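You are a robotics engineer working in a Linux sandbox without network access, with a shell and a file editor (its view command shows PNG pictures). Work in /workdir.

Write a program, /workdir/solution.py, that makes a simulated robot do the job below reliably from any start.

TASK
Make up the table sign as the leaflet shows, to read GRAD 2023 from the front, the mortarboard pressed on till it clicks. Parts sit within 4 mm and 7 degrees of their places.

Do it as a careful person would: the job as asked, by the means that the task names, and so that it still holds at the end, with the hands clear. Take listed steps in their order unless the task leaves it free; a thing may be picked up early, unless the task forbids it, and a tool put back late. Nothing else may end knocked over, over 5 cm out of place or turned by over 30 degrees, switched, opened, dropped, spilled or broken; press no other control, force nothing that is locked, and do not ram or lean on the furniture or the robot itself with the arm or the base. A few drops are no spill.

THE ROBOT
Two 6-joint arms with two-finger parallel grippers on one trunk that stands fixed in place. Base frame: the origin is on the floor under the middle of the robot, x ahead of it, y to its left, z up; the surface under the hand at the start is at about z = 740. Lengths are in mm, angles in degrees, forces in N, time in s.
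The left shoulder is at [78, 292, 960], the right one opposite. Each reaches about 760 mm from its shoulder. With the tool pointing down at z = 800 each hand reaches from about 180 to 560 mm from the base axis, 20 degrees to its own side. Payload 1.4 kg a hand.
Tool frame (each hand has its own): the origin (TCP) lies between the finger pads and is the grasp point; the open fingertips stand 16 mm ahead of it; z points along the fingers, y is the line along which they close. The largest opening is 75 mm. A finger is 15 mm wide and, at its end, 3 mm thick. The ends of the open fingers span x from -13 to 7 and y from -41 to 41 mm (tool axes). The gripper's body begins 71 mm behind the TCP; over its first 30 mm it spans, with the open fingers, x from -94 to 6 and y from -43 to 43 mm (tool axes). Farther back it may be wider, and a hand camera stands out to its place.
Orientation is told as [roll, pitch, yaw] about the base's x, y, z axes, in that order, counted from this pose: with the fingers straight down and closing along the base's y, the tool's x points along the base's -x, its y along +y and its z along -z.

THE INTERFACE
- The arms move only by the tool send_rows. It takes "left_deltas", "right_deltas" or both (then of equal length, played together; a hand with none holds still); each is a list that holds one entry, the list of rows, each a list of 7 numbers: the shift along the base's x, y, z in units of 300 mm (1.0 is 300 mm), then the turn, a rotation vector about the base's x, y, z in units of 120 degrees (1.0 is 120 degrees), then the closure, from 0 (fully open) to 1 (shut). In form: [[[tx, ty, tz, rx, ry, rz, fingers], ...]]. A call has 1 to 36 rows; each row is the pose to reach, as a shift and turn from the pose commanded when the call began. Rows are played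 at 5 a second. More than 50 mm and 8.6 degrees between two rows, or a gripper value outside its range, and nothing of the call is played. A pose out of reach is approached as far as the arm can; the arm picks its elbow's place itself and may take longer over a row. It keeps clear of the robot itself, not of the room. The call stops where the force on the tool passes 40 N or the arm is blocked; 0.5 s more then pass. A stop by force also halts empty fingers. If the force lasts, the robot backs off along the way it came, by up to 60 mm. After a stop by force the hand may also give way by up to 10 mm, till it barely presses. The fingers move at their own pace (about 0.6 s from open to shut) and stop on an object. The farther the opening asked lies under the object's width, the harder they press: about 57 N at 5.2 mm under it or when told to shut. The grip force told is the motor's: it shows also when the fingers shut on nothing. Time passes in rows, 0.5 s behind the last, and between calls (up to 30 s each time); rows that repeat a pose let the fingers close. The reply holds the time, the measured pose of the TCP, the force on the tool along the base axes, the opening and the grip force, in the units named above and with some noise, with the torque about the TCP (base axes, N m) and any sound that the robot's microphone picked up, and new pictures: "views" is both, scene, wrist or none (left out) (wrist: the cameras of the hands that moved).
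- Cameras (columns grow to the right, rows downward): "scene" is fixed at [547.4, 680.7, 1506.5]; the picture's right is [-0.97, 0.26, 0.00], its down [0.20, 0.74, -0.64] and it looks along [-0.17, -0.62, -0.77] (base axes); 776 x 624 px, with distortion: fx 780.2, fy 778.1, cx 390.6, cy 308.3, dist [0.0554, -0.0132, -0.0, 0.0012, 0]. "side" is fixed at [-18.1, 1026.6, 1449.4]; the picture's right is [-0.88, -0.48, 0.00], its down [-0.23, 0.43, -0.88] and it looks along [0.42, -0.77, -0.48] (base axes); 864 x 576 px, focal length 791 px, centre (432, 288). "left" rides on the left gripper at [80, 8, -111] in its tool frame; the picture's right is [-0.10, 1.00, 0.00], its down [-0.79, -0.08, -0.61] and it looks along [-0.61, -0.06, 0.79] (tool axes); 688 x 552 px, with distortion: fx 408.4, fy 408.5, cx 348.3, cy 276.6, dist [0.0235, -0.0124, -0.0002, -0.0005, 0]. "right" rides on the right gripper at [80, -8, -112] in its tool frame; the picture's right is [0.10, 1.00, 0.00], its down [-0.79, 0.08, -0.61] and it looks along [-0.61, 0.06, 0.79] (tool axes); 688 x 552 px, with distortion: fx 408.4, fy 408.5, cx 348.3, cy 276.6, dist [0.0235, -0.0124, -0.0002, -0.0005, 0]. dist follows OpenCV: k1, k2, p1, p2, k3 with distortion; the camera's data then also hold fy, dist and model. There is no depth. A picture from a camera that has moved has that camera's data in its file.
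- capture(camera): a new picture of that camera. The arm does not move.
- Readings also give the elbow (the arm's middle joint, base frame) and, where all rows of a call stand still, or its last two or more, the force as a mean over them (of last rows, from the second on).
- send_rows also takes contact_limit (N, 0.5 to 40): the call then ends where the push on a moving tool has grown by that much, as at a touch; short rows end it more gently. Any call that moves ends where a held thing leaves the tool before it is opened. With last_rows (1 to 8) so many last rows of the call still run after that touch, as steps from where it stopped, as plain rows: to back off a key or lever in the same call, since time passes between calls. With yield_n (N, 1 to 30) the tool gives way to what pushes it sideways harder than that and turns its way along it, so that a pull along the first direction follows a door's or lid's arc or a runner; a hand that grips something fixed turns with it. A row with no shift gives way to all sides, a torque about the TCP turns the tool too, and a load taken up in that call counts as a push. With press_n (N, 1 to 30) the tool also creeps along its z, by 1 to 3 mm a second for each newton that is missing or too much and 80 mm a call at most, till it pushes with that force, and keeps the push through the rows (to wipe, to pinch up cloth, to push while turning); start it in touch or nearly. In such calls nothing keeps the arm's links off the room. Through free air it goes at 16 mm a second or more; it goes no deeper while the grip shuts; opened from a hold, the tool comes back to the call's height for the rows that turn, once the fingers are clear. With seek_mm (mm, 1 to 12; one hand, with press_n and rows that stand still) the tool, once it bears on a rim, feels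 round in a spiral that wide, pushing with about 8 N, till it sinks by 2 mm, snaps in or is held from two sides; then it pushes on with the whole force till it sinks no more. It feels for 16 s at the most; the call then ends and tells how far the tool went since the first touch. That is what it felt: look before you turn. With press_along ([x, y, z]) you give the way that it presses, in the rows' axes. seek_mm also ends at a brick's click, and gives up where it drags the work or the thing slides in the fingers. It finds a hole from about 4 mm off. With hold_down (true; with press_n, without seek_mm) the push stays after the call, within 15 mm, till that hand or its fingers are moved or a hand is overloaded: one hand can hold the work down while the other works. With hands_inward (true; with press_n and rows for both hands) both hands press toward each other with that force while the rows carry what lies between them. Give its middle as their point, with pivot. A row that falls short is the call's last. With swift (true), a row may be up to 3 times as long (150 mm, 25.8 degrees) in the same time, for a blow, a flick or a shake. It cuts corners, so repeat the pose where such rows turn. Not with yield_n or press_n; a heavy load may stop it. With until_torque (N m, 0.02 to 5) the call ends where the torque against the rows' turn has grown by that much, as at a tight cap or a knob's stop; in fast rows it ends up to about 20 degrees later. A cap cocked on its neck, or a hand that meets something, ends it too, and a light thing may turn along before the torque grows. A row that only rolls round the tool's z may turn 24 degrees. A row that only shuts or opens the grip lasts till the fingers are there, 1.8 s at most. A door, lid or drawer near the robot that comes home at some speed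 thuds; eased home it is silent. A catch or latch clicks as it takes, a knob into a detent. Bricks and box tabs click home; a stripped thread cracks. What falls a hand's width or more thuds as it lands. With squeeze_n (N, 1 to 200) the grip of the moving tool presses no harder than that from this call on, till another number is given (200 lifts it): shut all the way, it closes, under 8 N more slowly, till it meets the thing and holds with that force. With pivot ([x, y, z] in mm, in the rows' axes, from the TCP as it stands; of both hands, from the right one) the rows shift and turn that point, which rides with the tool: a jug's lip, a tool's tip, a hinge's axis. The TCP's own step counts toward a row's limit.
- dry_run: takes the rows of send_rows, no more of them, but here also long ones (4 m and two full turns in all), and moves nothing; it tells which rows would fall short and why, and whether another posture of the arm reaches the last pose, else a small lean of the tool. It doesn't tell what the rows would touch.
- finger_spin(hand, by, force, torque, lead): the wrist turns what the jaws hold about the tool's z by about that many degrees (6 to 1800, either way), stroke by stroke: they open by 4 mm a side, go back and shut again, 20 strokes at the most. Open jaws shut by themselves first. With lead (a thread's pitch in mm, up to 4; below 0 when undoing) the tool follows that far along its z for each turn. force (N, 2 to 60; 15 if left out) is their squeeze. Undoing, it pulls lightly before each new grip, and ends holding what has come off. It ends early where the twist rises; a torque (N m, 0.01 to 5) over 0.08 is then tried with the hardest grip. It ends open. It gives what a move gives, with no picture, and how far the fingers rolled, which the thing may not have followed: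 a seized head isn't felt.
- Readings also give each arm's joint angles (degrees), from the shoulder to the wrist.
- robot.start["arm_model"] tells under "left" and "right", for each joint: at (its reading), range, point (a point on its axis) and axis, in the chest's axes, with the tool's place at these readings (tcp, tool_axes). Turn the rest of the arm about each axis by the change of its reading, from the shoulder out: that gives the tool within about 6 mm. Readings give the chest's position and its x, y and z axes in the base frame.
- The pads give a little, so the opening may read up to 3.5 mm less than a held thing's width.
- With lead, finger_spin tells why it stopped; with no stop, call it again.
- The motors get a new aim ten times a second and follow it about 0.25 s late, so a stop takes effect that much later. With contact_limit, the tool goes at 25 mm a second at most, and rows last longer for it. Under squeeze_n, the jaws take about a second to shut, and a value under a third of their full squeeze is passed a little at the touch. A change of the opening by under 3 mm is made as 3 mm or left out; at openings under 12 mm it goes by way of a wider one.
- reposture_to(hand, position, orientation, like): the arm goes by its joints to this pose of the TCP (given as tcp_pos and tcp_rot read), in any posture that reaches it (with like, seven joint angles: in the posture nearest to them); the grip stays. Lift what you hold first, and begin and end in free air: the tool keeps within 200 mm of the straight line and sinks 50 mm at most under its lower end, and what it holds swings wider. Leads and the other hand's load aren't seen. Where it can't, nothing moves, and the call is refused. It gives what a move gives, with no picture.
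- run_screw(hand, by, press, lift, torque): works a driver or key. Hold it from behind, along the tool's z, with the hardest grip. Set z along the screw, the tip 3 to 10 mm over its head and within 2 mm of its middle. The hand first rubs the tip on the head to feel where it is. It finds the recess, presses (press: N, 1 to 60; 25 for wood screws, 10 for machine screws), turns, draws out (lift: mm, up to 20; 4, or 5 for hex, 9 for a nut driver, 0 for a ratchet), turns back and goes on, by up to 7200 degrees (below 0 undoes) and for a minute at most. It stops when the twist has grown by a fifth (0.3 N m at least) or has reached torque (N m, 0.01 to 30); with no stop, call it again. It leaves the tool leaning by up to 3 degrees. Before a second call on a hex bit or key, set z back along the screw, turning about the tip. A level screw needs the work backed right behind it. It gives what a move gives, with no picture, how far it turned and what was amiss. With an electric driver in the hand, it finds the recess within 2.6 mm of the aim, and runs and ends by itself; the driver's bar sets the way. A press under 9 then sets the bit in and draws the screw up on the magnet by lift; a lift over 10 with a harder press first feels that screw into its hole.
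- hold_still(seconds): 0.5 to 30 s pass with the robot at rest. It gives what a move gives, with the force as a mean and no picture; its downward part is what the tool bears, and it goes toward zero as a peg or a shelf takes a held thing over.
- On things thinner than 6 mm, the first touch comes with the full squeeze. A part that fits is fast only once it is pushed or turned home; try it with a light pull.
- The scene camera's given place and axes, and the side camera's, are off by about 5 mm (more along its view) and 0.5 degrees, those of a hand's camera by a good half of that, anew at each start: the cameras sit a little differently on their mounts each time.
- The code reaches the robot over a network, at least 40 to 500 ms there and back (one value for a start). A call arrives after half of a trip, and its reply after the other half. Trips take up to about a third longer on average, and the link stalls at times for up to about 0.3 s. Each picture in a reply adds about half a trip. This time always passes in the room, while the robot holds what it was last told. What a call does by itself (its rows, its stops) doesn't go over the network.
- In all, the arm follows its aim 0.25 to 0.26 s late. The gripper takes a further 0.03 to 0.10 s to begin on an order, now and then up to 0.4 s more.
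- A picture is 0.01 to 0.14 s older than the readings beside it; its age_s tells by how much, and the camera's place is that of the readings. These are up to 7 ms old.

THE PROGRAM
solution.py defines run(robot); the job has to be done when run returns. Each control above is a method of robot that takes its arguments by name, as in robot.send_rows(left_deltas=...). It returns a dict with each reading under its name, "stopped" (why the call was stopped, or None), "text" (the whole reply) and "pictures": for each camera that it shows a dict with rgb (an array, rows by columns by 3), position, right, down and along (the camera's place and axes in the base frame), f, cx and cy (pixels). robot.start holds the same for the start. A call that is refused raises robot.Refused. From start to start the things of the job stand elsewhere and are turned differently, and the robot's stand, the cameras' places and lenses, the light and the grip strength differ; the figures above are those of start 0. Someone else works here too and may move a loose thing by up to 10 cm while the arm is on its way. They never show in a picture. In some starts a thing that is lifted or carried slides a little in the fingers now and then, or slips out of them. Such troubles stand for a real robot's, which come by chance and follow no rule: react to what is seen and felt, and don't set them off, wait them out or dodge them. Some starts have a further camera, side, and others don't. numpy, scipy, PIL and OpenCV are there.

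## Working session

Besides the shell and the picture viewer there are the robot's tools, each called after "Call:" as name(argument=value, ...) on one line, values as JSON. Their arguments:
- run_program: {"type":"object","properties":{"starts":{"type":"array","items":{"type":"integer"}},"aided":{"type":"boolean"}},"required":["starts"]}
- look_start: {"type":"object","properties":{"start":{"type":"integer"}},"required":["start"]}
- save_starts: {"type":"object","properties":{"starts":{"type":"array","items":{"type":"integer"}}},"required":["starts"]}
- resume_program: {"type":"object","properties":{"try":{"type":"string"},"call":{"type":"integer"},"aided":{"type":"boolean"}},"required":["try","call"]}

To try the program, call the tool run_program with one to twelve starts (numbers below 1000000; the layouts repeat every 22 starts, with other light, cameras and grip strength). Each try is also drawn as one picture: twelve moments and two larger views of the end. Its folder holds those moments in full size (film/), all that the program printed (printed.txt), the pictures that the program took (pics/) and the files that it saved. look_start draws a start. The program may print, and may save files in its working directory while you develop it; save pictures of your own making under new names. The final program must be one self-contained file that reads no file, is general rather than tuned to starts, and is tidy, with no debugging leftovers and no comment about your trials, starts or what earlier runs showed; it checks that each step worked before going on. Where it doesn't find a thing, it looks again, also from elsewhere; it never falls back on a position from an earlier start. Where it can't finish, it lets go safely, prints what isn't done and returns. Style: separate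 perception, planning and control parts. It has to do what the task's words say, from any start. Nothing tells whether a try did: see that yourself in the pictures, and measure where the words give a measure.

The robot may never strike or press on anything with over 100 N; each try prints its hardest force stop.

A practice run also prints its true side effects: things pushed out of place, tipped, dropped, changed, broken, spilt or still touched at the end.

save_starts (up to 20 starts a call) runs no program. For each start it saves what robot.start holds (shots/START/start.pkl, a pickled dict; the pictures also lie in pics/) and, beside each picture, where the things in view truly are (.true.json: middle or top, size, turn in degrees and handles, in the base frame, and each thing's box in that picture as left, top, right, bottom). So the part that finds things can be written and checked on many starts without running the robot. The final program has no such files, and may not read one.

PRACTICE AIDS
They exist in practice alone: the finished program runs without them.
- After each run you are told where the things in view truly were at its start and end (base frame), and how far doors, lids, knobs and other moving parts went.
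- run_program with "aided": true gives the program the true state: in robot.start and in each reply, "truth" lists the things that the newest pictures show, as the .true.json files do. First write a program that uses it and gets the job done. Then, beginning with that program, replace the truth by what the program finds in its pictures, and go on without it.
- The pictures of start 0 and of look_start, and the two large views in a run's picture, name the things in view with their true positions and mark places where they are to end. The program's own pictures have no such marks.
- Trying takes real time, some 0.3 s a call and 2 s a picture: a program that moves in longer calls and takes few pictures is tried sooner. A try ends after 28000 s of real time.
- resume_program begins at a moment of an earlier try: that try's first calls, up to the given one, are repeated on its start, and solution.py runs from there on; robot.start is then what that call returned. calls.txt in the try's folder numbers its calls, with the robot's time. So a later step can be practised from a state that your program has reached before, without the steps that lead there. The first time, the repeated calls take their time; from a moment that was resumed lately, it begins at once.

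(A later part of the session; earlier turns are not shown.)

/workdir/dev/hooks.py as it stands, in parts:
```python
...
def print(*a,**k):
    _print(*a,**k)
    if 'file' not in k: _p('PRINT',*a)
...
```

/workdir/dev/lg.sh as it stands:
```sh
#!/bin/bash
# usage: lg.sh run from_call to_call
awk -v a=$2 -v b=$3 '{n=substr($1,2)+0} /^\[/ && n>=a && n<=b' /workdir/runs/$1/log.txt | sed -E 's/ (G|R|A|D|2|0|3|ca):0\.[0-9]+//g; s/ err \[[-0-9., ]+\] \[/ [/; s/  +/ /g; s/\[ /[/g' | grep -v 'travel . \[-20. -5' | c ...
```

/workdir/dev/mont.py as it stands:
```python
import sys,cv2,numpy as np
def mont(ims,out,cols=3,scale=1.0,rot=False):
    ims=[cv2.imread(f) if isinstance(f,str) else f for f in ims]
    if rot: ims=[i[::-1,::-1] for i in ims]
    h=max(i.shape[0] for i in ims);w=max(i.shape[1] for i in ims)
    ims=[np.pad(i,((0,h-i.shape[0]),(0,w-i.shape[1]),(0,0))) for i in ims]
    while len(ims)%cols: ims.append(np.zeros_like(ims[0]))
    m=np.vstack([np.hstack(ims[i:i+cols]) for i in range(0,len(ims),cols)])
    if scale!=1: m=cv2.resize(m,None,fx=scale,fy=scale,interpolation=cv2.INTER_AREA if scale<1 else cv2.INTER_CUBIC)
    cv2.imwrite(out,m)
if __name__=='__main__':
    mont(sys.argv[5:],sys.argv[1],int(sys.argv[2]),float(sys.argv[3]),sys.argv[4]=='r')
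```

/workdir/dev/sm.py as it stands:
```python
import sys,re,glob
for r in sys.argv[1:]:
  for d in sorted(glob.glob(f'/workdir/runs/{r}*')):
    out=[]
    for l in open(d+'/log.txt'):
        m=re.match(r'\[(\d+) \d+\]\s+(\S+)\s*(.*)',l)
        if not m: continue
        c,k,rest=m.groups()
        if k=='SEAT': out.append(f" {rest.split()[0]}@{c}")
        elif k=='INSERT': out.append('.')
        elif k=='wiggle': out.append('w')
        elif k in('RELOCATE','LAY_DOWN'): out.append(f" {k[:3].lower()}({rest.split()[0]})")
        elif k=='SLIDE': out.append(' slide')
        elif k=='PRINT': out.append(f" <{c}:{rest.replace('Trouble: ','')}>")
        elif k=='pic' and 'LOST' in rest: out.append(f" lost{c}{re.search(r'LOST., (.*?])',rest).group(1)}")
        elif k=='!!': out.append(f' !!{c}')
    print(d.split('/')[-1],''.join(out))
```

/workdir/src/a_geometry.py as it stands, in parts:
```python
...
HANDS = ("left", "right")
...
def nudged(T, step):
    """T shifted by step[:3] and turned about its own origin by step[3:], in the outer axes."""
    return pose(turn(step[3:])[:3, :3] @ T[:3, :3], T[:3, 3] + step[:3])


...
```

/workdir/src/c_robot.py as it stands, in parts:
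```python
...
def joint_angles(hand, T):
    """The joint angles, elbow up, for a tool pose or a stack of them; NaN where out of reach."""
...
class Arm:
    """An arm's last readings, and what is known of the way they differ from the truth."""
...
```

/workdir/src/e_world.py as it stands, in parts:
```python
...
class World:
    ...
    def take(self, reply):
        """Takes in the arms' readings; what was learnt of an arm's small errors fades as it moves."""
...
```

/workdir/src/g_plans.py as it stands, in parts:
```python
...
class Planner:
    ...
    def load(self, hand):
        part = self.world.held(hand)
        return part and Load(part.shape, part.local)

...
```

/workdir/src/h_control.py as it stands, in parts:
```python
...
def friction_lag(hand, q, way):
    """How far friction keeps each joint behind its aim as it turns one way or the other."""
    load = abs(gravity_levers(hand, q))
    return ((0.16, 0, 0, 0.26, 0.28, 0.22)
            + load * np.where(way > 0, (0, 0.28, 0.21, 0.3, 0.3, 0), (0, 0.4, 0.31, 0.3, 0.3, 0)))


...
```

Call:
run_program(starts=[9,1,2,0])

```text
start 9: the program ran to its end; ended at 500 s after 291 calls; force stops 0; side effects: sg zero is still touched; picture: runs/015_start9/film.png
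truly, at the start (base frame, mm): sign plinth middle [572.0, -80.0, 779.0], turned -93.0 degrees; g-shaped letter middle [589.0, -405.0, 748.0], turned -128.0 degrees; r-shaped letter middle [629.0, 157.0, 748.0], turned -97.0 degrees; a-shaped letter middle [565.0, -310.0, 748.0], turned -92.0 degrees; d-shaped letter middle [584.0, 256.0, 748.0], turned -100.0 degrees; two-shaped numeral middle [329.0, -236.0, 748.0], turned -76.0 degrees; zero-shaped numeral middle [467.0, 241.0, 748.0], turned -75.0 degrees; two-shaped numeral middle [479.0, 168.0, 748.0], turned -92.0 degrees; three-shaped numeral middle [402.0, -310.0, 748.0], turned -83.0 degrees; mortarboard middle [424.0, -169.0, 751.0], turned -11.0 degrees
truly, at the end (base frame, mm): sign plinth middle [377.0, -32.0, 779.0], turned -77.0 degrees; g-shaped letter middle [383.0, 72.0, 846.0], turned -76.0 degrees; r-shaped letter middle [398.0, 8.0, 846.0], turned -76.0 degrees; a-shaped letter middle [414.0, -57.0, 846.0], turned -76.0 degrees; d-shaped letter middle [429.0, -121.0, 846.0], turned -77.0 degrees; two-shaped numeral middle [323.0, 68.0, 781.0], turned -76.0 degrees; zero-shaped numeral middle [278.0, 388.0, 974.0], turned -89.0 degrees; two-shaped numeral middle [479.0, 168.0, 748.0], turned -92.0 degrees; three-shaped numeral middle [402.0, -310.0, 748.0], turned -83.0 degrees; mortarboard middle [290.0, -357.0, 751.0], turned 180.0 degrees
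Trouble: no free route for the right arm
Trouble: found no place for the 0
Trouble: found no place for the 0
Trouble: found no place for the 0
Trouble: found no place for the 0
Trouble: found no place for the 0
Trouble: found no place for the 0
Trouble: found no place for the 0
Trouble: found no place for the 0
Trouble: found no place for the 0
Trouble: found no place for the 0
Trouble: found no place for the 0
Trouble: found no place for the 0
Not in place: 2, 0, 2, 3, cap
calls 291 pics 127 clock 500 cpu 84

start 1: the program ran to its end; ended at 5134 s after 2033 calls; force stops 0; side effects: none; picture: runs/015_start1/film.png
truly, at the start (base frame, mm): sign plinth middle [450.0, -1.0, 779.0], turned 180.0 degrees; g-shaped letter middle [576.0, -414.0, 748.0], turned -90.0 degrees; r-shaped letter middle [584.0, 134.0, 748.0], turned -79.0 degrees; a-shaped letter middle [624.0, -264.0, 748.0], turned -104.0 degrees; d-shaped letter middle [701.0, 173.0, 748.0], turned -101.0 degrees; two-shaped numeral middle [509.0, -206.0, 748.0], turned -89.0 degrees; zero-shaped numeral middle [480.0, 217.0, 748.0], turned -76.0 degrees; two-shaped numeral middle [583.0, 229.0, 748.0], turned -124.0 degrees; three-shaped numeral middle [380.0, -248.0, 748.0], turned -88.0 degrees; mortarboard middle [392.0, -150.0, 751.0], turned -138.0 degrees
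truly, at the end (base frame, mm): sign plinth middle [342.0, 100.0, 779.0], turned 122.0 degrees; g-shaped letter middle [369.0, 0.0, 846.0], turned 122.0 degrees; r-shaped letter middle [334.0, 56.0, 846.0], turned 122.0 degrees; a-shaped letter middle [299.0, 111.0, 846.0], turned 122.0 degrees; d-shaped letter middle [263.0, 167.0, 846.0], turned 122.0 degrees; two-shaped numeral middle [509.0, -206.0, 748.0], turned -89.0 degrees; zero-shaped numeral middle [399.0, 66.0, 781.0], turned 123.0 degrees; two-shaped numeral middle [426.0, 24.0, 781.0], turned 123.0 degrees; three-shaped numeral middle [380.0, -248.0, 748.0], turned -88.0 degrees; mortarboard middle [392.0, -150.0, 751.0], turned -138.0 degrees
Trouble: the R slipped from the left hand
Trouble: can't find the R
Trouble: can't find the R
Trouble: can't find the R
Trouble: can't find the R
Trouble: can't find the R
Trouble: the 2 slipped from the left hand
Trouble: the R isn't where it was
Trouble: can't find the R
Trouble: can't find the R
Trouble: can't find the R
Trouble: can't find the R
Trouble: can't find the R
Trouble: can't find the R
Trouble: the right hand is held up
Trouble: can't find the R
Trouble: can't find the A
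Trouble: the 2 isn't where it was
Trouble: can't find the R
Trouble: the right hand is held up
Trouble: the right hand is held up
Trouble: the 2 isn't where it was
Trouble: the 2 isn't where it was
Trouble: can't find the R
Trouble: can't find the A
Trouble: can't find the R
Trouble: can't find the R
Not in place: R, 2, 2, 3, cap
calls 2033 pics 1160 clock 5134 cpu 2110

start 2: the program ran to its end; ended at 1774 s after 741 calls; force stops 0; side effects: none; picture: runs/015_start2/film.png
truly, at the start (base frame, mm): sign plinth middle [516.0, 48.0, 779.0], turned -89.0 degrees; g-shaped letter middle [605.0, -293.0, 748.0], turned -122.0 degrees; r-shaped letter middle [562.0, 271.0, 748.0], turned -97.0 degrees; a-shaped letter middle [610.0, -167.0, 748.0], turned -49.0 degrees; d-shaped letter middle [577.0, 398.0, 748.0], turned -114.0 degrees; two-shaped numeral middle [399.0, -189.0, 748.0], turned -112.0 degrees; zero-shaped numeral middle [435.0, 334.0, 748.0], turned -103.0 degrees; two-shaped numeral middle [388.0, 223.0, 748.0], turned -123.0 degrees; three-shaped numeral middle [487.0, -186.0, 748.0], turned -75.0 degrees; mortarboard middle [390.0, -44.0, 751.0], turned 177.0 degrees
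truly, at the end (base frame, mm): sign plinth middle [368.0, 34.0, 779.0], turned -63.0 degrees; g-shaped letter middle [350.0, 135.0, 846.0], turned -62.0 degrees; r-shaped letter middle [380.0, 77.0, 846.0], turned -63.0 degrees; a-shaped letter middle [410.0, 18.0, 846.0], turned -63.0 degrees; d-shaped letter middle [441.0, -40.0, 846.0], turned -62.0 degrees; two-shaped numeral middle [292.0, 117.0, 781.0], turned -63.0 degrees; zero-shaped numeral middle [315.0, 73.0, 781.0], turned -63.0 degrees; two-shaped numeral middle [338.0, 28.0, 781.0], turned -62.0 degrees; three-shaped numeral middle [361.0, -16.0, 781.0], turned -63.0 degrees; mortarboard middle [382.0, -76.0, 791.0], turned -62.0 degrees
Trouble: the 2 isn't where it was
Trouble: the left hand is held up
Trouble: can't find the 3
Trouble: can't find the 2
The sign is made up.
calls 741 pics 346 clock 1774 cpu 512

start 0: the program ran to its end; ended at 860 s after 466 calls; force stops 0; side effects: none; picture: runs/015_start0/film.png
truly, at the start (base frame, mm): sign plinth middle [482.0, 68.0, 779.0], turned -13.0 degrees; g-shaped letter middle [671.0, -337.0, 748.0], turned -71.0 degrees; r-shaped letter middle [591.0, 206.0, 748.0], turned -89.0 degrees; a-shaped letter middle [563.0, -223.0, 748.0], turned -84.0 degrees; d-shaped letter middle [630.0, 311.0, 748.0], turned -104.0 degrees; two-shaped numeral middle [575.0, -154.0, 748.0], turned -87.0 degrees; zero-shaped numeral middle [441.0, 313.0, 748.0], turned -62.0 degrees; two-shaped numeral middle [471.0, 231.0, 748.0], turned -109.0 degrees; three-shaped numeral middle [358.0, -300.0, 748.0], turned -63.0 degrees; mortarboard middle [516.0, -76.0, 751.0], turned 167.0 degrees
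truly, at the end (base frame, mm): sign plinth middle [366.0, 52.0, 779.0], turned 44.0 degrees; g-shaped letter middle [275.0, 5.0, 846.0], turned 44.0 degrees; r-shaped letter middle [322.0, 51.0, 846.0], turned 45.0 degrees; a-shaped letter middle [369.0, 97.0, 846.0], turned 44.0 degrees; d-shaped letter middle [416.0, 143.0, 846.0], turned 45.0 degrees; two-shaped numeral middle [381.0, 25.0, 781.0], turned 44.0 degrees; zero-shaped numeral middle [345.0, -10.0, 781.0], turned 44.0 degrees; two-shaped numeral middle [309.0, -45.0, 781.0], turned 44.0 degrees; three-shaped numeral middle [416.0, 59.0, 781.0], turned 44.0 degrees; mortarboard middle [467.0, 98.0, 791.0], turned 44.0 degrees
The sign is made up.
calls 466 pics 205 clock 858 cpu 122
```

```bash
cd /workdir; python3 dev/sm.py 015
```

```text
015_start0  slide G@49. R@93.w A@143. D@190.w 2@239.w 0@289. 2@337. 3@381.w. rel(cap) lay(cap) lost435['G'] cap@442. <466:The sign is made up.>
015_start1  slide G@50. lost78['A'] !!85 <85:the R slipped from the left hand> lost93['A'] R@116.w.w. A@191. lost213['R', 'A'] lost219['R', 'A'] lost224['R'] lost228['2'] lost229['R', 'A'] lost234['R'] lost239['R', 'A'] lost242['0'] lost244['R', 'A'] lost249['R', 'A'] lost254['R'] lost264['R'] lost274['R'] <275:can't find the R> lost277['R'] lost283['R', 'A'] lost288['R'] lost293['A'] lost298['R'] lost303['R', 'A'] lost308['R', 'A'] lost313['R', 'A'] lost318['R'] lost323['R'] lost328['R', 'A'] lost338['R'] <339:can't find the R> lost341['R'] lost347['R', 'A'] lost352['R'] lost357['R'] lost362['R'] lost367['R', 'A'] lost372['A'] lost377['R', 'A'] lost382['R'] lost390['3'] lay(D) lost408['R', 'A'] lost414['R', 'A'] lost419['R'] lost423['2'] lost424['A'] lost429['R'] lost434['R', 'A'] lost439['R', 'A'] lost444['R', 'A'] lost449['R']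 lost459['R'] lost469['R'] <470:can't find the R> lost472['R'] lost478['R', 'A'] lost483['R'] lost493['R'] lost498['R', 'A'] lost503['R', 'A'] lost508['R', 'A'] lost513['R'] lost518['R', 'A'] lost523['R'] lost533['R'] <534:can't find the R> lost536['R'] lost542['R', 'A'] lost547['R'] lost552['A'] lost557['R'] lost560['plinth', 'G'] lost567['R', 'A'] lost572['R', 'A'] lost577['R'] lost587['R', 'A'] lost592['A'] lost597['R'] <598:can't find the R> lost600['R'] lost606['R', 'A'] lost611['R'] lost615['2'] lost616['R', 'A'] lost621['R'] lost626['R'] lost631['R', 'A'] lost636['R', 'A'] lost641['R'] D@678. lost698['R'] lost704['R'] lost709['R'] lost713['2'] lost714['R'] lost719['R'] lost724['R'] lost729['R'] lost734['R'] lost739['R'] !!755 <755:the 2 slipped from the left hand> lost759['R'] rel(R) <769:the R isn't where it was> lost772['R'] lost778['R'] lost783['R'] lost787['2'] lost793['R'] lost798['R'] lost803['R'] lost813['R'] lost823['R'] lost833['R'] <834:can't find the R> lost836['R'] lost842['R'] lost847['R'] lost857['R'] lost862['R'] lost865['0'] lost867['R'] lost872['R'] lost877['R'] lost882['R'] lost887['R'] lost897['R'] <898:can't find the R> lost900['R'] lost906['R'] lost911['R'] lost915['2'] lost921['R'] lost926['R'] lost931['R'] lost936['R'] lost941['R'] lost951['R'] lost961['R'] <962:can't find the R> lost964['R'] lost970['R'] lost975['R'] lost985['R'] lost990['R'] lost995['R'] lost1000['R'] lost1005['R'] lost1010['R'] lost1015['R'] lost1025['R'] <1026:can't find the R> lost1028['R'] lost1034['R'] lost1039['R'] lost1043['2'] lost1049['R'] lost1054['R'] lost1059['R'] lost1064['R'] lost1069['R'] lost1073['A'] lost1079['R'] lost1089['R'] <1090:can't find the R> lost1092['R'] lost1098['R'] lost1103['R'] lost1113['R'] lost1118['R'] lost1123['R'] lost1133['R'] lost1143['R']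 lost1153['R'] <1154:can't find the R> lost1156['R'] lost1162['R'] lost1167['R'] lost1171['2'] 2@1207. lost1227['R'] lost1236['3'] 0@1260. <1268:the right hand is held up> 0@1268.w.w lost1311['R'] lost1317['R'] lost1322['R'] lost1332['R'] lost1337['R'] lost1342['R'] lost1347['R'] lost1352['R'] lost1357['G', '0'] lost1362['R'] lost1372['R'] <1373:can't find the R> lost1375['R'] lost1381['R'] lost1386['R'] lost1391['R'] lost1396['R'] lost1401['R'] lost1406['R'] lost1411['R'] lost1416['R'] lost1420['A'] <1437:can't find the A> lost1439['R'] lost1445['R'] lost1450['R'] lost1454['2'] lost1455['0'] lost1460['R'] lost1465['R'] lost1470['R'] lost1480['R'] <1489:the 2 isn't where it was> lost1492['R'] lost1498['R'] lost1503['R'] lost1508['0'] lost1513['R'] lost1518['R'] lost1523['R'] lost1528['R'] lost1533['R'] lost1538['R'] lost1543['R'] lost1553['R'] <1554:can't find the R> lost1556['R'] lost1562['R'] lost1567['R'] lost1572['0'] lost1577['R'] lost1582['R'] lost1587['R'] lost1592['R'] lost1597['R'] <1611:the right hand is held up> lost1614['R'] lost1620['R'] lost1625['R'] lost1635['R'] lost1640['R'] lost1645['R'] lost1650['R'] lost1655['R'] <1670:the right hand is held up> lost1673['R'] lost1679['R'] lost1684['R'] lost1689['R'] lost1694['R'] lost1699['R'] lost1704['R'] lost1714['R'] <1723:the 2 isn't where it was> lost1726['R'] lost1732['R'] lost1737['R'] lost1742['R'] lost1747['R'] lost1752['R'] lost1757['R'] lost1762['R'] lost1767['R'] <1776:the 2 isn't where it was> lost1779['R'] lost1785['R'] lost1790['R'] lost1795['R'] lost1800['R'] lost1805['R'] lost1810['R'] lost1815['R'] lost1820['R'] lost1825['R'] lost1830['R'] lost1835['0'] lost1840['R'] <1841:can't find the R> lost1843['R'] lost1849['R'] lost1854['R'] lost1859['R'] lost1862['2'] lost1864['R'] lost1867['2'] lost1869['R']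 lost1874['R'] lost1879['R'] lost1884['R'] lost1888['R', 'A'] <1905:can't find the A> lost1913['R'] lost1918['R'] lost1923['2', '0'] lost1928['R'] lost1933['R'] lost1938['R'] lost1943['R'] lost1948['R'] lost1953['R'] lost1958['R'] lost1968['R'] <1969:can't find the R> lost1971['R'] lost1977['R'] lost1982['R'] lost1986['2'] lost1987['0'] lost1992['R'] lost1997['R'] lost2002['R'] lost2007['R'] lost2012['R'] lost2017['R'] lost2022['R'] lost2027['0'] lost2032['R'] <2033:can't find the R> <2033:Not in place: R, 2, 2, 3, cap>
015_start2  slide rel(2) <46:the 2 isn't where it was> slide rel(2) lay(2) rel(cap) lay(cap) G@131. R@183. lost233['2'] A@234. D@284. lost305['A'] 2@330. lost358['A'] 0@381. lost405['A', '2'] lost410['A', '2'] 2@433. lost455['A', '2'] lost460['2', '2'] lost482['cap'] 3@483. lost504['2', '0', '2'] lost525['2'] lost530['A', '2'] lost535['2'] lost539['A', '2', '2'] cap@547. <555:the left hand is held up> lay(cap) lost564['A'] lost569['A', '2'] cap@576 lost578['D']. lost600['A', '3'] lost606['A', '2'] lost610['0'] lost611['2', '3'] lost616['A'] lost621['A'] lost626['0', '2', '3'] lost631['A', '2', '0', '2', '3'] lost636['A'] lost646['A'] lost651['A', '2'] lost656['A', '2'] lost661['A', '2'] <663:can't find the 3> lost664['A', '2'] lost670['A', '2'] lost674['A'] lost675['2'] lost680['A', '2'] lost685['2'] lost690['2', '2', '3'] lost695['A', '2', '0', '2', '3'] lost704['2'] lost710['A', '2', '3'] lost715['A', '2'] lost720['A', '2'] lost725['A', '2'] <727:can't find the 2> lost728['A', '2'] lost731['cap'] lost734['2'] <741:The sign is made up.>
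015_start9  slide rel(cap) lost10['A'] lay(cap) G@70. R@115. lost163['3'] A@163. D@208.w 2@256. lost279['2'] <290:no free route for the right arm> lay(0) <290:found no place for the 0> lay(0) <290:found no place for the 0> lay(0) <290:found no place for the 0> lay(0) <290:found no place for the 0> lay(0) <290:found no place for the 0> lay(0) <290:found no place for the 0> lay(0) <290:found no place for the 0> lay(0) <290:found no place for the 0> lay(0) <290:found no place for the 0> lay(0) <290:found no place for the 0> lay(0) <290:found no place for the 0> lay(0) <290:found no place for the 0> <291:Not in place: 2, 0, 2, 3, cap>
```

```bash
cd /workdir; grep LOST runs/015_start2/log.txt | head -8 | cut -c1-170; grep LOST runs/015_start1/log.txt | head -6 | cut -c1-170;  grep LOST runs/015_start9/log.txt runs/015_start0/log.txt| cut -c1-190; dev/lg.sh 015_start1 76 125 170
```

```text
[233 492]    pic 104 right A*:0.80 2:0.71 3:0.63 pl:0.79  ('LOST', ['2'])  Aheld[-0.4 -0.1 -0.3  0.1 -0.1 -0.1] 0.8s
[305 636]    pic 132 scene pl:0.87 R:0.64 D:0.71 2:0.75 0:0.73 3:0.67 ca:0.82  ('LOST', ['A'])   1.2s
[358 734]    pic 156 scene R:0.66 D:0.72 2:0.62 0:0.70 3:0.67 ca:0.82 pl:0.87 G:0.57  ('LOST', ['A'])   1.3s
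[405 862]    pic 172 scene R:0.60 D:0.70 0:0.68 3:0.67 ca:0.84 pl:0.83 G:0.55  ('LOST', ['A', '2'])   3.0s
[410 872]    pic 176 scene R:0.66 D:0.70 0:0.67 3:0.67 ca:0.80 pl:0.88  ('LOST', ['A', '2'])   2.9s
[455 1000]    pic 192 scene R:0.65 D:0.70 2:0.60 3:0.68 ca:0.82 pl:0.87 G:0.58 0:0.63  ('LOST', ['A', '2'])   2.5s
[460 1010]    pic 196 scene R:0.65 D:0.65 ca:0.84 pl:0.74 G:0.58 A:0.56 0:0.65  ('LOST', ['2', '2'])   1.8s
[482 1051]    pic 204 right 3*:0.76 pl:0.74 0:0.75  ('LOST', ['cap'])  3held[-0.5  0.1  0.1  0.1 -0.1 -0.2] 2.8s
[78 140]    pic 37 scene pl:0.87 R:0.86 D:0.87 2:0.80 0:0.82 G:0.64  ('LOST', ['A'])   4.3s
[93 169]    pic 44 scene pl:0.88 R:0.86 D:0.87 2:0.81 0:0.82 G:0.59  ('LOST', ['A'])   4.0s
[213 377]    pic 87 side pl:0.72 D:0.79 2:0.73 0:0.71 3:0.61 G:0.67 2:0.78  ('LOST', ['R', 'A'])   4.5s
[219 406]    pic 92 side pl:0.70 D:0.79 2:0.73 0:0.75 2:0.68 3:0.62 G:0.58  ('LOST', ['R', 'A'])   2.8s
[224 420]    pic 95 side pl:0.65 D:0.79 2:0.72 0:0.74 3:0.57  ('LOST', ['R'])   3.3s
[228 445]    pic 97 scene D:0.88 2:0.82 0:0.81 pl:0.79  ('LOST', ['2']) ('NEW', ['R', 'A'])  3.1s
runs/015_start9/log.txt:[10 26]    pic 9 scene pl:0.87 G:0.82 R:0.89 D:0.79 2:0.78 0:0.79 2:0.84  ('LOST', ['A'])   1.0s
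runs/015_start9/log.txt:[163 265]    pic 72 left A*:0.88 pl:0.56  ('LOST', ['3'])  Aheld[ 0.4 -0.7  0.4  0.4 -0.1  0.7] 0.8s
runs/015_start9/log.txt:[279 466]    pic 123 scene G:0.62 3:0.76 ca:0.78 pl:0.82 D:0.69  ('LOST', ['2'])   7.2s
runs/015_start0/log.txt:[435 791]    pic 192 scene D:0.77 ca:0.75 pl:0.79 A:0.81 2:0.76 3:0.63  ('LOST', ['G'])   11.1s
[76 132] pic 36 right 0.1s
[76 132] CLOSE_ON R left x[0, -4, 8]z[0.0, 0.94, 0.34]c-1o74 m103
[77 140] travel l [21. 50. 69. 39. 99. 31.] [543.8 124.9 817. ]
[78 140] pic 37 scene pl:0.87 ('LOST', ['A']) 4.3s
[79 140] pic 38 left R*:0.74 R[579.6 131. 748. ]@-79 0.1s
[79 140] confirm R True
[80 147] glide l 37.2 err [1.2 0. 1.6 -0.2 -0.5 0.2] F [0.3 1. 1.1] w 73.6
[81 147] pic 39 left R*:0.68 R[579.6 131. 748. ]@-79 0.3s
[82 150] glide l 21.9 err [-0.3 -0.1 -1.8 0.2 0. -0.1] F [0.7 -0.1 1.3] w 73.6
[83 151] glide l 1.8 err [-1.6 -0.5 0.1 0.1 0.5 -0. ] F [0. -0.5 -1.1] w 73.6
[84 152] grip l 52.0 51.1 True moved [0.5 -0.2 0.8 -0. -0. 0. ]
[85 154] !! send_rows stopped in row 6 (left hand): the held thing left the tool; the commanded pose is now the measured one ['stopped in row 6 (left hand): the held thin
[85 154] PRINT Trouble: the R slipped from the left hand
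[85 154] SURVEY
[88 160] pic 40 scene pl:0.86 ('NEW', ['R', 'A']) 1.6s
[89 160] pic 41 side pl:0.70 0.3s
[90 160] pic 42 left pl:0.72 0.2s
[91 160] pic 43 right 0.1s
[91 160] CLOSE_ON R left x[0, -4, 8]z[0.0, 0.94, 0.34]c-1o74 m103
[92 169] travel l [21. 49. 71. 39. 99. 32.] [538.6 124.2 817.5]
[93 169] pic 44 scene pl:0.88 ('LOST', ['A']) 4.0s
[94 169] pic 45 left R*:0.73 R[574.1 130.7 748. ]@-79 0.1s
[94 169] confirm R True
[95 176] glide l 37.7 err [0.2 0.5 1. -0.2 -0.4 0.1] F [1.1 0.1 1.2] w 74.3
[96 176] pic 46 left R*:0.68 R[574.2 130.6 747.9]@-79 0.3s
[97 178] glide l 21.3 err [-0.6 0.4 -2. 0.2 0.1 -0.1] F [-1.3 1. 2.5] w 74.3
[98 179] glide l 2.1 err [-0.9 0.2 -0.9 0.2 0.2 -0.1] F [-1.1 0.3 -1.4] w 74.3
[99 181] grip l 52.0 51.2 True moved [0. -0.3 0.2 -0.1 -0. -0.1]
[100 183] glide l 55.0 err [-1.8 0.3 -2.3 0. 0.4 -0.2] F [-0.6 -0.3 -2.1] w 51.2
[101 183] pic 47 left R*:0.69 Rheld[-1.6 0.1 1. 0.2 -0.4 0. ] 0.3s
[101 183] HAND_OVER R y[2, 0, 69]z[0.17, -0.0, -0.98]c+1o30 m50
[102 190] travel l [31. 49. 98. -37. 53. -72.] [556.8 -70.8 843.3]
[103 190] pic 48 left R*:0.83 ('NEW', ['A']) Rheld[-1.1 0.1 -0.4 0.2 0.3 0. ] 0.5s
[104 194] travel r [1. 28. 111. -3. 42. -0.] [499.2 -171.3 884.9]
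[105 194] pic 49 right R*:0.85 Rheld[-1. 0.1 -0.7 0.3 0.7 -0. ] 0.1s
[106 194] pic 50 left R*:0.81 Rheld[-0.8 0.1 -1. 0.3 0.5 -0. ] 0.2s
[107 197] glide r 21.2 err [0.9 0.5 -2. 0.4 0.1 0.4] F [-2.5 -0.1 1.8] w 30.2
[108 197] pic 51 right R*:0.62 Rheld[-0.7 0.1 -1. 0.3 0.3 -0. ] 0.1s
[109 199] glide r 26.3 err [1. 0.3 -2.8 0.1 0.3 0.1] F [-2.6 -1.2 1. ] w 30.2
[110 200] glide r 3.0 err [1.6 -0. -3.7 -0.3 0. -0. ] F [0. 0.2 -1.9] w 30.2
[111 202] glide r 4.0 err [1.2 0.8 0.4 0. -0.1 0.2] F [2.6 0.8 -1.5] w 30.2
[112 203] grip r 16.0 15.1 True moved [-0.3 0.2 0.1 0.1 -0. 0.1]
[114 207] glide l 50.0 err [-2. -3.7 2.6 -0.2 -0.4 -0.6] F [2.6 -1.4 -1.3] w 74.2
[115 207] pic 52 left R*:0.78 Rheld[-0.3 -0.1 0.2 0.5 0.1 -0.1] 0.1s
[116 207] pic 53 right R*:0.90 Rheld[-0.2 -0.8 -0. 0.5 -0.1 0. ] 0.1s
[116 207] SEAT R 1
[118 219] travel r [43. 36. 73. 70. 80. 102.] [331.6 52. 921.9]
[119 219] pic 54 right pl*:0.65 R*:0.87 Rseat[-2.4 -2.8 41.1 0.2 -0.1 -0.5] 0.2s
[120 223] travel l [-5. -7. 101. 69. 49. -63.] [342.7 245. 1037.9]
[120 223] INSERT R 1 
[121 223] pic 55 left pl*:0.72 R*:0.79 Rseat[-2.1 -2.5 40.2 0.1 0.5 -0.5] 0.2s
[122 223] pic 56 right pl*:0.66 R*:0.89 Rseat[-2.1 -2.5 40.2 0.1 0.1 -0.5] 0.3s
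[123 226] glide r 19.4 err [0.6 0.5 -2. 0.3 0. -0.2] F [0.8 -0.5 1.1] w 15.0
[124 226] pic 57 right pl*:0.63 R*:0.88 Rseat[0.2 -0.9 19. -0. -0.4 -0.2] 0.3s
[125 228] glide r 1.0 err [-1.3 -1.2 -3.8 -0.2 0.2 -0.1] F [1.1 2. 0.6] w 15.0
```

```bash
cd /workdir; python3 dev/mont.py dev/m.png 2 0.95 n runs/015_start1/o037_scene.jpg runs/015_start1/o087_side.jpg runs/015_start2/o132_scene.jpg runs/015_start9/o009_scene.jpg
```

```text
(no output)
```

View /workdir/dev/m.png

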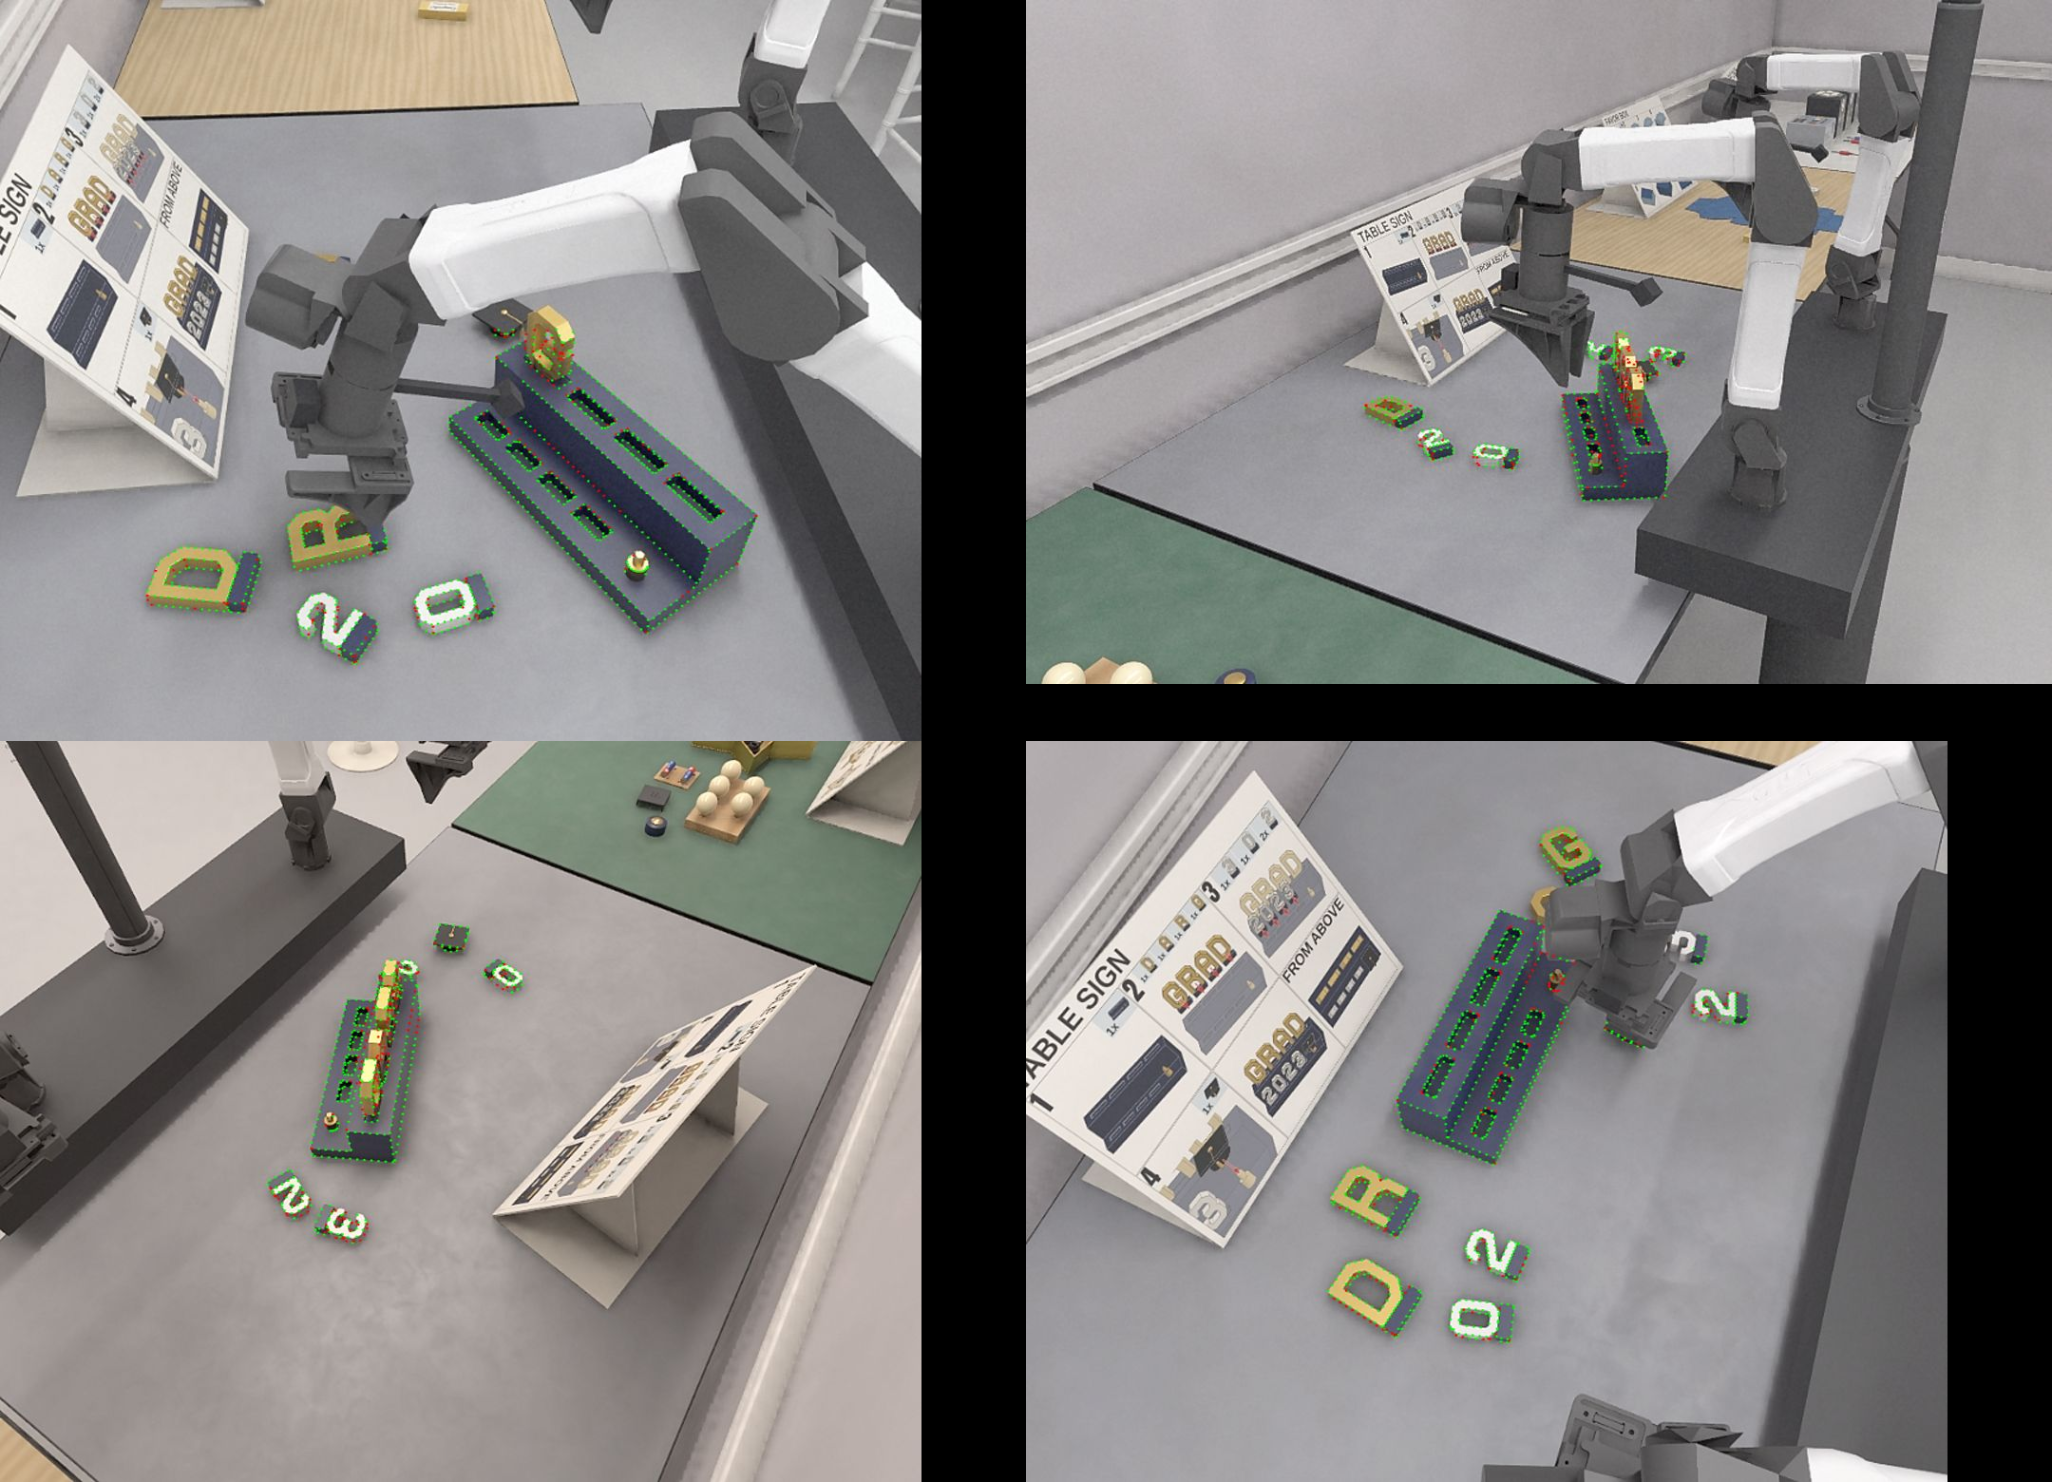

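```bash
cd /workdir; dev/lg.sh 015_start9 40 52 170; echo; dev/lg.sh 015_start9 284 290 170 | head -16; echo; dev/lg.sh 015_start2 8 50 170 | grep -v glide; echo;  dev/lg.sh 015_start2 540 560 170
```

```text
[40 79] glide r 55.0 err [0.1 -1.1 -2.4 -0.3 0.3 -0.1] F [-0.4 0.3 -0.9] w 37.0
[41 79] pic 18 right pl*:0.75 plinth[367.6 -32.9 779.1]@-77 0.2s
[41 79] SURVEY
[43 84] pic 19 scene pl:0.80 ('NEW', ['A']) 0.5s
[44 84] pic 20 side pl:0.77 0.2s
[45 84] pic 21 left pl:0.78 0.1s
[46 84] pic 22 right pl:0.81 0.2s
[46 84] CLOSE_ON G right x[0, -4, 8]z[0.0, 0.94, 0.34]c-1o74 m110
[47 90] travel r [-8. 48. 74. 37. 101. 30.] [549.4 -383.8 816.5]
[48 90] pic 23 scene pl:0.80 0.2s
[49 90] pic 24 right G*:0.76 G[579.2 -407.6 747.7]@-129 0.1s
[49 90] confirm G True
[50 93] glide r 36.9 err [-0.4 0.6 0.8 0. -0. -0.1] F [-0.1 -0.3 1.7] w 74.0
[51 93] pic 25 right G*:0.75 G[579.2 -407.6 747.7]@-129 0.1s
[52 95] glide r 20.9 err [-0.2 0.5 -1.7 -0. 0.1 0.5] F [-1.4 0. 0.9] w 74.0

[284 480] glide l 2.2 err [-1.9 -0.2 -1.3 -0.1 0.2 -0.1] F [-1.5 0.3 1.7] w 58.5
[285 482] glide l 2.3 err [0.7 -0.2 0.5 0.1 0. 0.1] F [0.6 -0.2 -0.7] w 58.5
[286 483] grip l 36.0 35.0 True moved [0.2 0.2 0.2 -0. -0. -0. ]
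[287 485] glide l 55.0 err [-0.8 1.8 -3.9 0.1 0.2 -0. ] F [0.5 -0.1 -1.8] w 35.0
[288 485] pic 126 left 0*:0.77 0held[-2.6 0.1 2.7 0.1 -0.3 0. ] 1.0s
[288 485] HAND_OVER 0 y[0, 0, 47]z[-0.0, -0.0, -1.0]c+0o30 m51
[289 492] travel l [27. 43. 106. -51. 50. -46.] [554.3 -33. 897.6]
[290 492] pic 127 left 0*:0.78 0held[1.8 0. 1.2 0.8 36.9 -0.1] 0.3s
[290 492] PRINT Trouble: no free route for the right arm
[290 492] LAY_DOWN 0 5
[290 492] PRINT Trouble: found no place for the 0
[290 492] LAY_DOWN 0 5
[290 492] PRINT Trouble: found no place for the 0
[290 492] LAY_DOWN 0 5
[290 492] PRINT Trouble: found no place for the 0
[290 492] LAY_DOWN 0 5

[8 22] pic 8 right pl:0.71 4.5s
[9 39] travel l [40. 26. 86. 59. 97. -69.] [411.6 80.7 929.3]
[10 39] pic 9 left pl:0.84 0.9s
[11 39] pic 10 scene pl:0.93 1.0s
[12 39] pic 11 side pl:0.67 4.7s
[14 57] travel r [46. 31. 82. 49. 100. -42.] [415.5 -29.3 910.1]
[15 57] pic 12 right pl:0.70 0.3s
[16 57] pic 13 scene pl:0.93 1.2s
[17 57] pic 14 side pl:0.67 4.7s
[19 72] travel l [23. 28. 92. 56. 117. -15.] [423.1 236. 906.3]
[20 72] pic 15 left pl:0.82 0.2s
[21 72] pic 16 scene pl:0.92 1.1s
[22 72] pic 17 side pl:0.68 5.2s
[24 86] travel r [2. 27. 86. 52. 102. -26.] [468.9 -342.1 914.7]
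[25 86] pic 18 right ('NEW', ['G']) 0.8s
[26 86] pic 19 scene pl:0.93 0.8s
[27 86] pic 20 side pl:0.67 4.7s
[29 101] travel l [34. 20. 92. 60. 87. 3.] [342.5 91.8 931.9]
[30 101] pic 21 left pl:0.85 1.0s
[31 101] pic 22 scene pl:0.93 0.8s
[32 101] pic 23 side pl:0.68 4.2s
[34 116] travel r [35. 14. 104. 52. 80. 44.] [303.6 -69.9 919.4]
[35 116] pic 24 right pl:0.74 0.5s
[36 116] pic 25 scene pl:0.92 0.8s
[37 116] pic 26 side pl:0.67 4.8s
[39 132] travel l [22. 31. 84. 25. 99. -81.] [593. 163.4 959.2]
[40 132] pic 27 left pl:0.62 ('NEW', ['A']) 0.5s
[41 132] pic 28 scene pl:0.92 0.2s
[42 132] pic 29 side pl:0.68 0.3s
[43 139] MOVE_PLINTH 
[43 139] SLIDE goal [330. 20.]@-69 clear [6, 8] left y[-40, 30, 64]z[0.71, -0.0, -0.71]c-1o75 m25
[43 139] RELOCATE 2 6 goal [330. 20.]@-69 clear [6, 8] left y[-40, 30, 64]z[0.71, -0.0, -0.71]c-1o75 m25
[43 139] CLOSE_ON 2 left x[0, -4, 8]z[0.0, 0.94, 0.34]c-1o58 m199
[44 146] travel l [11. 14. 129. 19. 84. -20.] [365.4 238.9 815.2]
[45 146] pic 30 scene pl:0.92 0.7s
[46 146] pic 31 left 2*:0.85 pl:0.88 2[315.8 190.1 748.1]@-127 0.3s
[46 146] PRINT Trouble: the 2 isn't where it was
[46 146] SURVEY
[48 152] pic 32 scene pl:0.93 0.2s
[49 152] pic 33 side pl:0.67 0.3s
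[50 152] pic 34 left pl:0.80 0.1s

[540 1212] pic 235 left ca*:0.89 cap[309.5 358.8 751.9]@-160 0.1s
[541 1218] glide l 31.4 err [0.2 2.6 1.5 0.3 0.1 0.3] F [-0.6 0.9 1.5] w 64.0
[542 1218] pic 236 left ca*:0.89 cap[309.5 358.8 751.9]@-160 0.1s
[543 1220] glide l 2.7 err [-0.5 0.7 -1.3 -0.2 0.3 0.5] F [-0.6 0.2 0.7] w 64.0
[544 1222] glide l 18.7 err [-1.5 -0.5 0.1 -0.3 0.3 -0.4] F [-1. -0.6 1.5] w 64.0
[545 1224] grip l 54.0 53.0 True moved [1.5 -0. -0.4 0.2 -0.3 0.2]
[546 1226] glide l 55.0 err [-1.6 -2.3 -1.4 -0.2 0.5 -0.2] F [-0.2 -0.1 -1.4] w 53.0
[547 1226] pic 237 left ca*:0.88 capheld[0.2 0.1 -0.2 0.3 -0.4 -0.1] 0.1s
[547 1226] SEAT cap 8
[549 1238] travel l [61. 55. 60. 65. 112. -92.] [381.4 -72.1 848.5]
[550 1238] pic 238 left pl*:0.58 ca*:0.69 ('NEW', ['A', '2']) capseat[-1.5 -2.3 43. 0.8 0.5 -0.4] 0.7s
[551 1243] travel r [-10. 26. 85. 69. 48. -71.] [437.1 -286.6 939.6]
[551 1243] INSERT cap 8 
[552 1243] pic 239 right pl*:0.85 ca*:0.85 capseat[-1.2 -2.1 42.2 0.6 0.3 -0.4] 0.4s
[553 1243] pic 240 left pl*:0.78 ca*:0.73 capseat[-1.2 -2.1 42.1 1. 0.5 -0.4] 0.3s
[554 1247] glide l 22.8 err [-2.4 -1.3 -3.2 0.1 0.4 -0.3] F [-0.4 -0.3 1.3] w 53.0
[555 1248] glide l 4.2 err [-2.2 2.6 -5. 0.5 0.4 -0.1] F [1.2 -2.8 -1.5] w 53.0
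[555 1248] PRINT Trouble: the left hand is held up
[555 1248] LAY_DOWN cap 8
[557 1260] travel l [51. 49. 78. 59. 72. 81.] [249.1 -88.7 817. ]
[558 1260] pic 241 left ca*:0.89 capheld[-0.2 -0. 0. 0.4 -0.7 0.1] 0.1s
[559 1263] glide l 50.6 err [-0.7 -0.1 0.7 -0.1 -0.3 -0. ] F [-1.4 1.3 2.2] w 53.0
```

```bash
cd /workdir; cat > dev/t_lag2.py <<'E'
exec(open('/workdir/dev/lib.py').read())
def moves(run):
    m=pickle.load(open(f'/workdir/runs/{run}/moves.pkl','rb'));out=[];arms={h:Arm(h) for h in HANDS};last={}
    for n,k,r,aims in m:
        for h in HANDS: arms[h].take(r)
        if n=='send_rows' and not r['stopped']:
            h=next(h for h in HANDS if h+'_deltas' in k);rows=np.array(k[h+'_deltas'][0])
            A=[joint_angles(h,nudged(aims[h],np.r_[x[:3]*300,x[3:6]*120])) for x in rows]
            if h in last: out.append(dict(h=h,t=r['clock'],q0=last[h],q=arms[h].q.copy(),aim0=joint_angles(h,aims[h]),aim=A[-1],A=np.array(A),w=r[h+'_width'],F=r[h+'_force']))
        last={h:arms[h].q.copy() for h in HANDS}
    return out
if __name__=='__main__':
  for x in moves(sys.argv[1]):
    if float(sys.argv[2])<=x['t']<=float(sys.argv[3]):
        d=x['q']-x['q0'];print(x['h'][0],round(x['t']),len(x['A']),'daim',x['aim']-x['aim0'],'dq',d,'lag',x['aim']-x['q'],'mod',friction_lag(x['h'],x['q'],np.sign(d)))
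E
python3 dev/t_lag2.py 015_start2 1238 1249 | sed -E 's/  +/ /g'; echo; python3 dev/t_lag2.py 013_start4 686 700 | sed -E 's/  +/ /g'
```

```text
l 1238 12 daim [ 6.3 22.92 -11.51 -12.5 3.34 -15.29] dq [ 6.82 22.35 -11.22 -12.17 3.24 -15.35] lag [-0.11 1.05 -1.37 0.36 0.53 -0.1 ] mod [0.16 0.65 0.38 0.26 0.32 0.22]
r 1243 14 daim [ 10.09 31.83 -14.56 -9.5 -41.94 -51.32] dq [ 9.66 30.77 -14.16 -8.87 -41.67 -51.19] lag [ 0.24 0.72 -0.71 -0.29 -0.58 -0.19] mod [0.16 0.51 0.38 0.26 0.33 0.22]
l 1247 5 daim [-0.63 1.44 3.7 -4.71 -1.84 -0.22] dq [-0.55 1.85 2.11 -4.15 -1.21 -0.13] lag [-0.16 0.6 0.29 -0.22 -0.1 -0.16] mod [0.16 0.65 0.25 0.26 0.32 0.22]
l 1248 4 daim [-0.25 -1.77 0. 0.51 0.63 0.39] dq [-0.18 -0.33 0.94 -0.33 0.21 0.02] lag [-0.23 -0.84 -0.65 0.63 0.32 0.21] mod [0.16 0.92 0.25 0.26 0.32 0.22]

r 688 5 daim [ 0.08 1.49 3.35 -4.86 -0.51 0.46] dq [ 0.06 1.45 3.49 -5.21 -0.06 0.01] lag [ 0.13 0.42 0.69 -0.7 -0.33 0.28] mod [0.16 0.67 0.3 0.32 0.29 0.22]
r 690 4 daim [ 0. 0.45 -1.27 -0.03 -0.13 0. ] dq [-0.01 0.58 -0.79 -0.18 -0.09 0.01] lag [ 0.14 0.3 0.21 -0.55 -0.37 0.27] mod [0.16 0.67 0.44 0.32 0.29 0.22]
r 692 4 daim [ 0. -1.46 0.66 0.98 -0.03 0. ] dq [-0.02 -0.17 0.38 0.5 0.02 0.03] lag [ 0.16 -0.99 0.5 -0.08 -0.42 0.25] mod [0.16 0.95 0.3 0.32 0.29 0.22]
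r 693 4 daim [ 0. -0.23 0.23 -0.58 -0.04 -0. ] dq [ 0. -0.34 0.77 -0.67 -0.21 -0.03] lag [ 0.15 -0.89 -0.04 0.01 -0.25 0.28] mod [0.16 0.95 0.3 0.32 0.29 0.22]
r 695 4 daim [ 0. 1.59 -0.89 0.58 0.66 0. ] dq [ 0.09 0.07 -0.14 0.49 0.34 0.06] lag [ 0.06 0.63 -0.78 0.09 0.07 0.22] mod [0.16 0.67 0.43 0.32 0.29 0.22]
r 696 4 daim [-0.24 0.11 -0.39 -0.58 -0.52 -0.45] dq [-0.21 0.3 -1.33 -0.13 -0.2 -0.04] lag [ 0.03 0.44 0.16 -0.35 -0.25 -0.19] mod [0.16 0.67 0.44 0.32 0.29 0.22]
r 698 4 daim [-0.21 -1.46 1.05 -0.05 0. 0. ] dq [-0.05 -0.02 -0.02 0.39 0.01 0.02] lag [-0.13 -1.01 1.23 -0.79 -0.26 -0.21] mod [0.16 0.96 0.44 0.32 0.29 0.22]
r 700 7 daim [-0.05 2.43 1.59 -2.57 0. 0. ] dq [-0.02 0.03 1.65 -2.04 0. 0.01] lag [-0.17 1.39 1.17 -1.33 -0.26 -0.22] mod [0.16 0.67 0.3 0.32 0.29 0.22]
```

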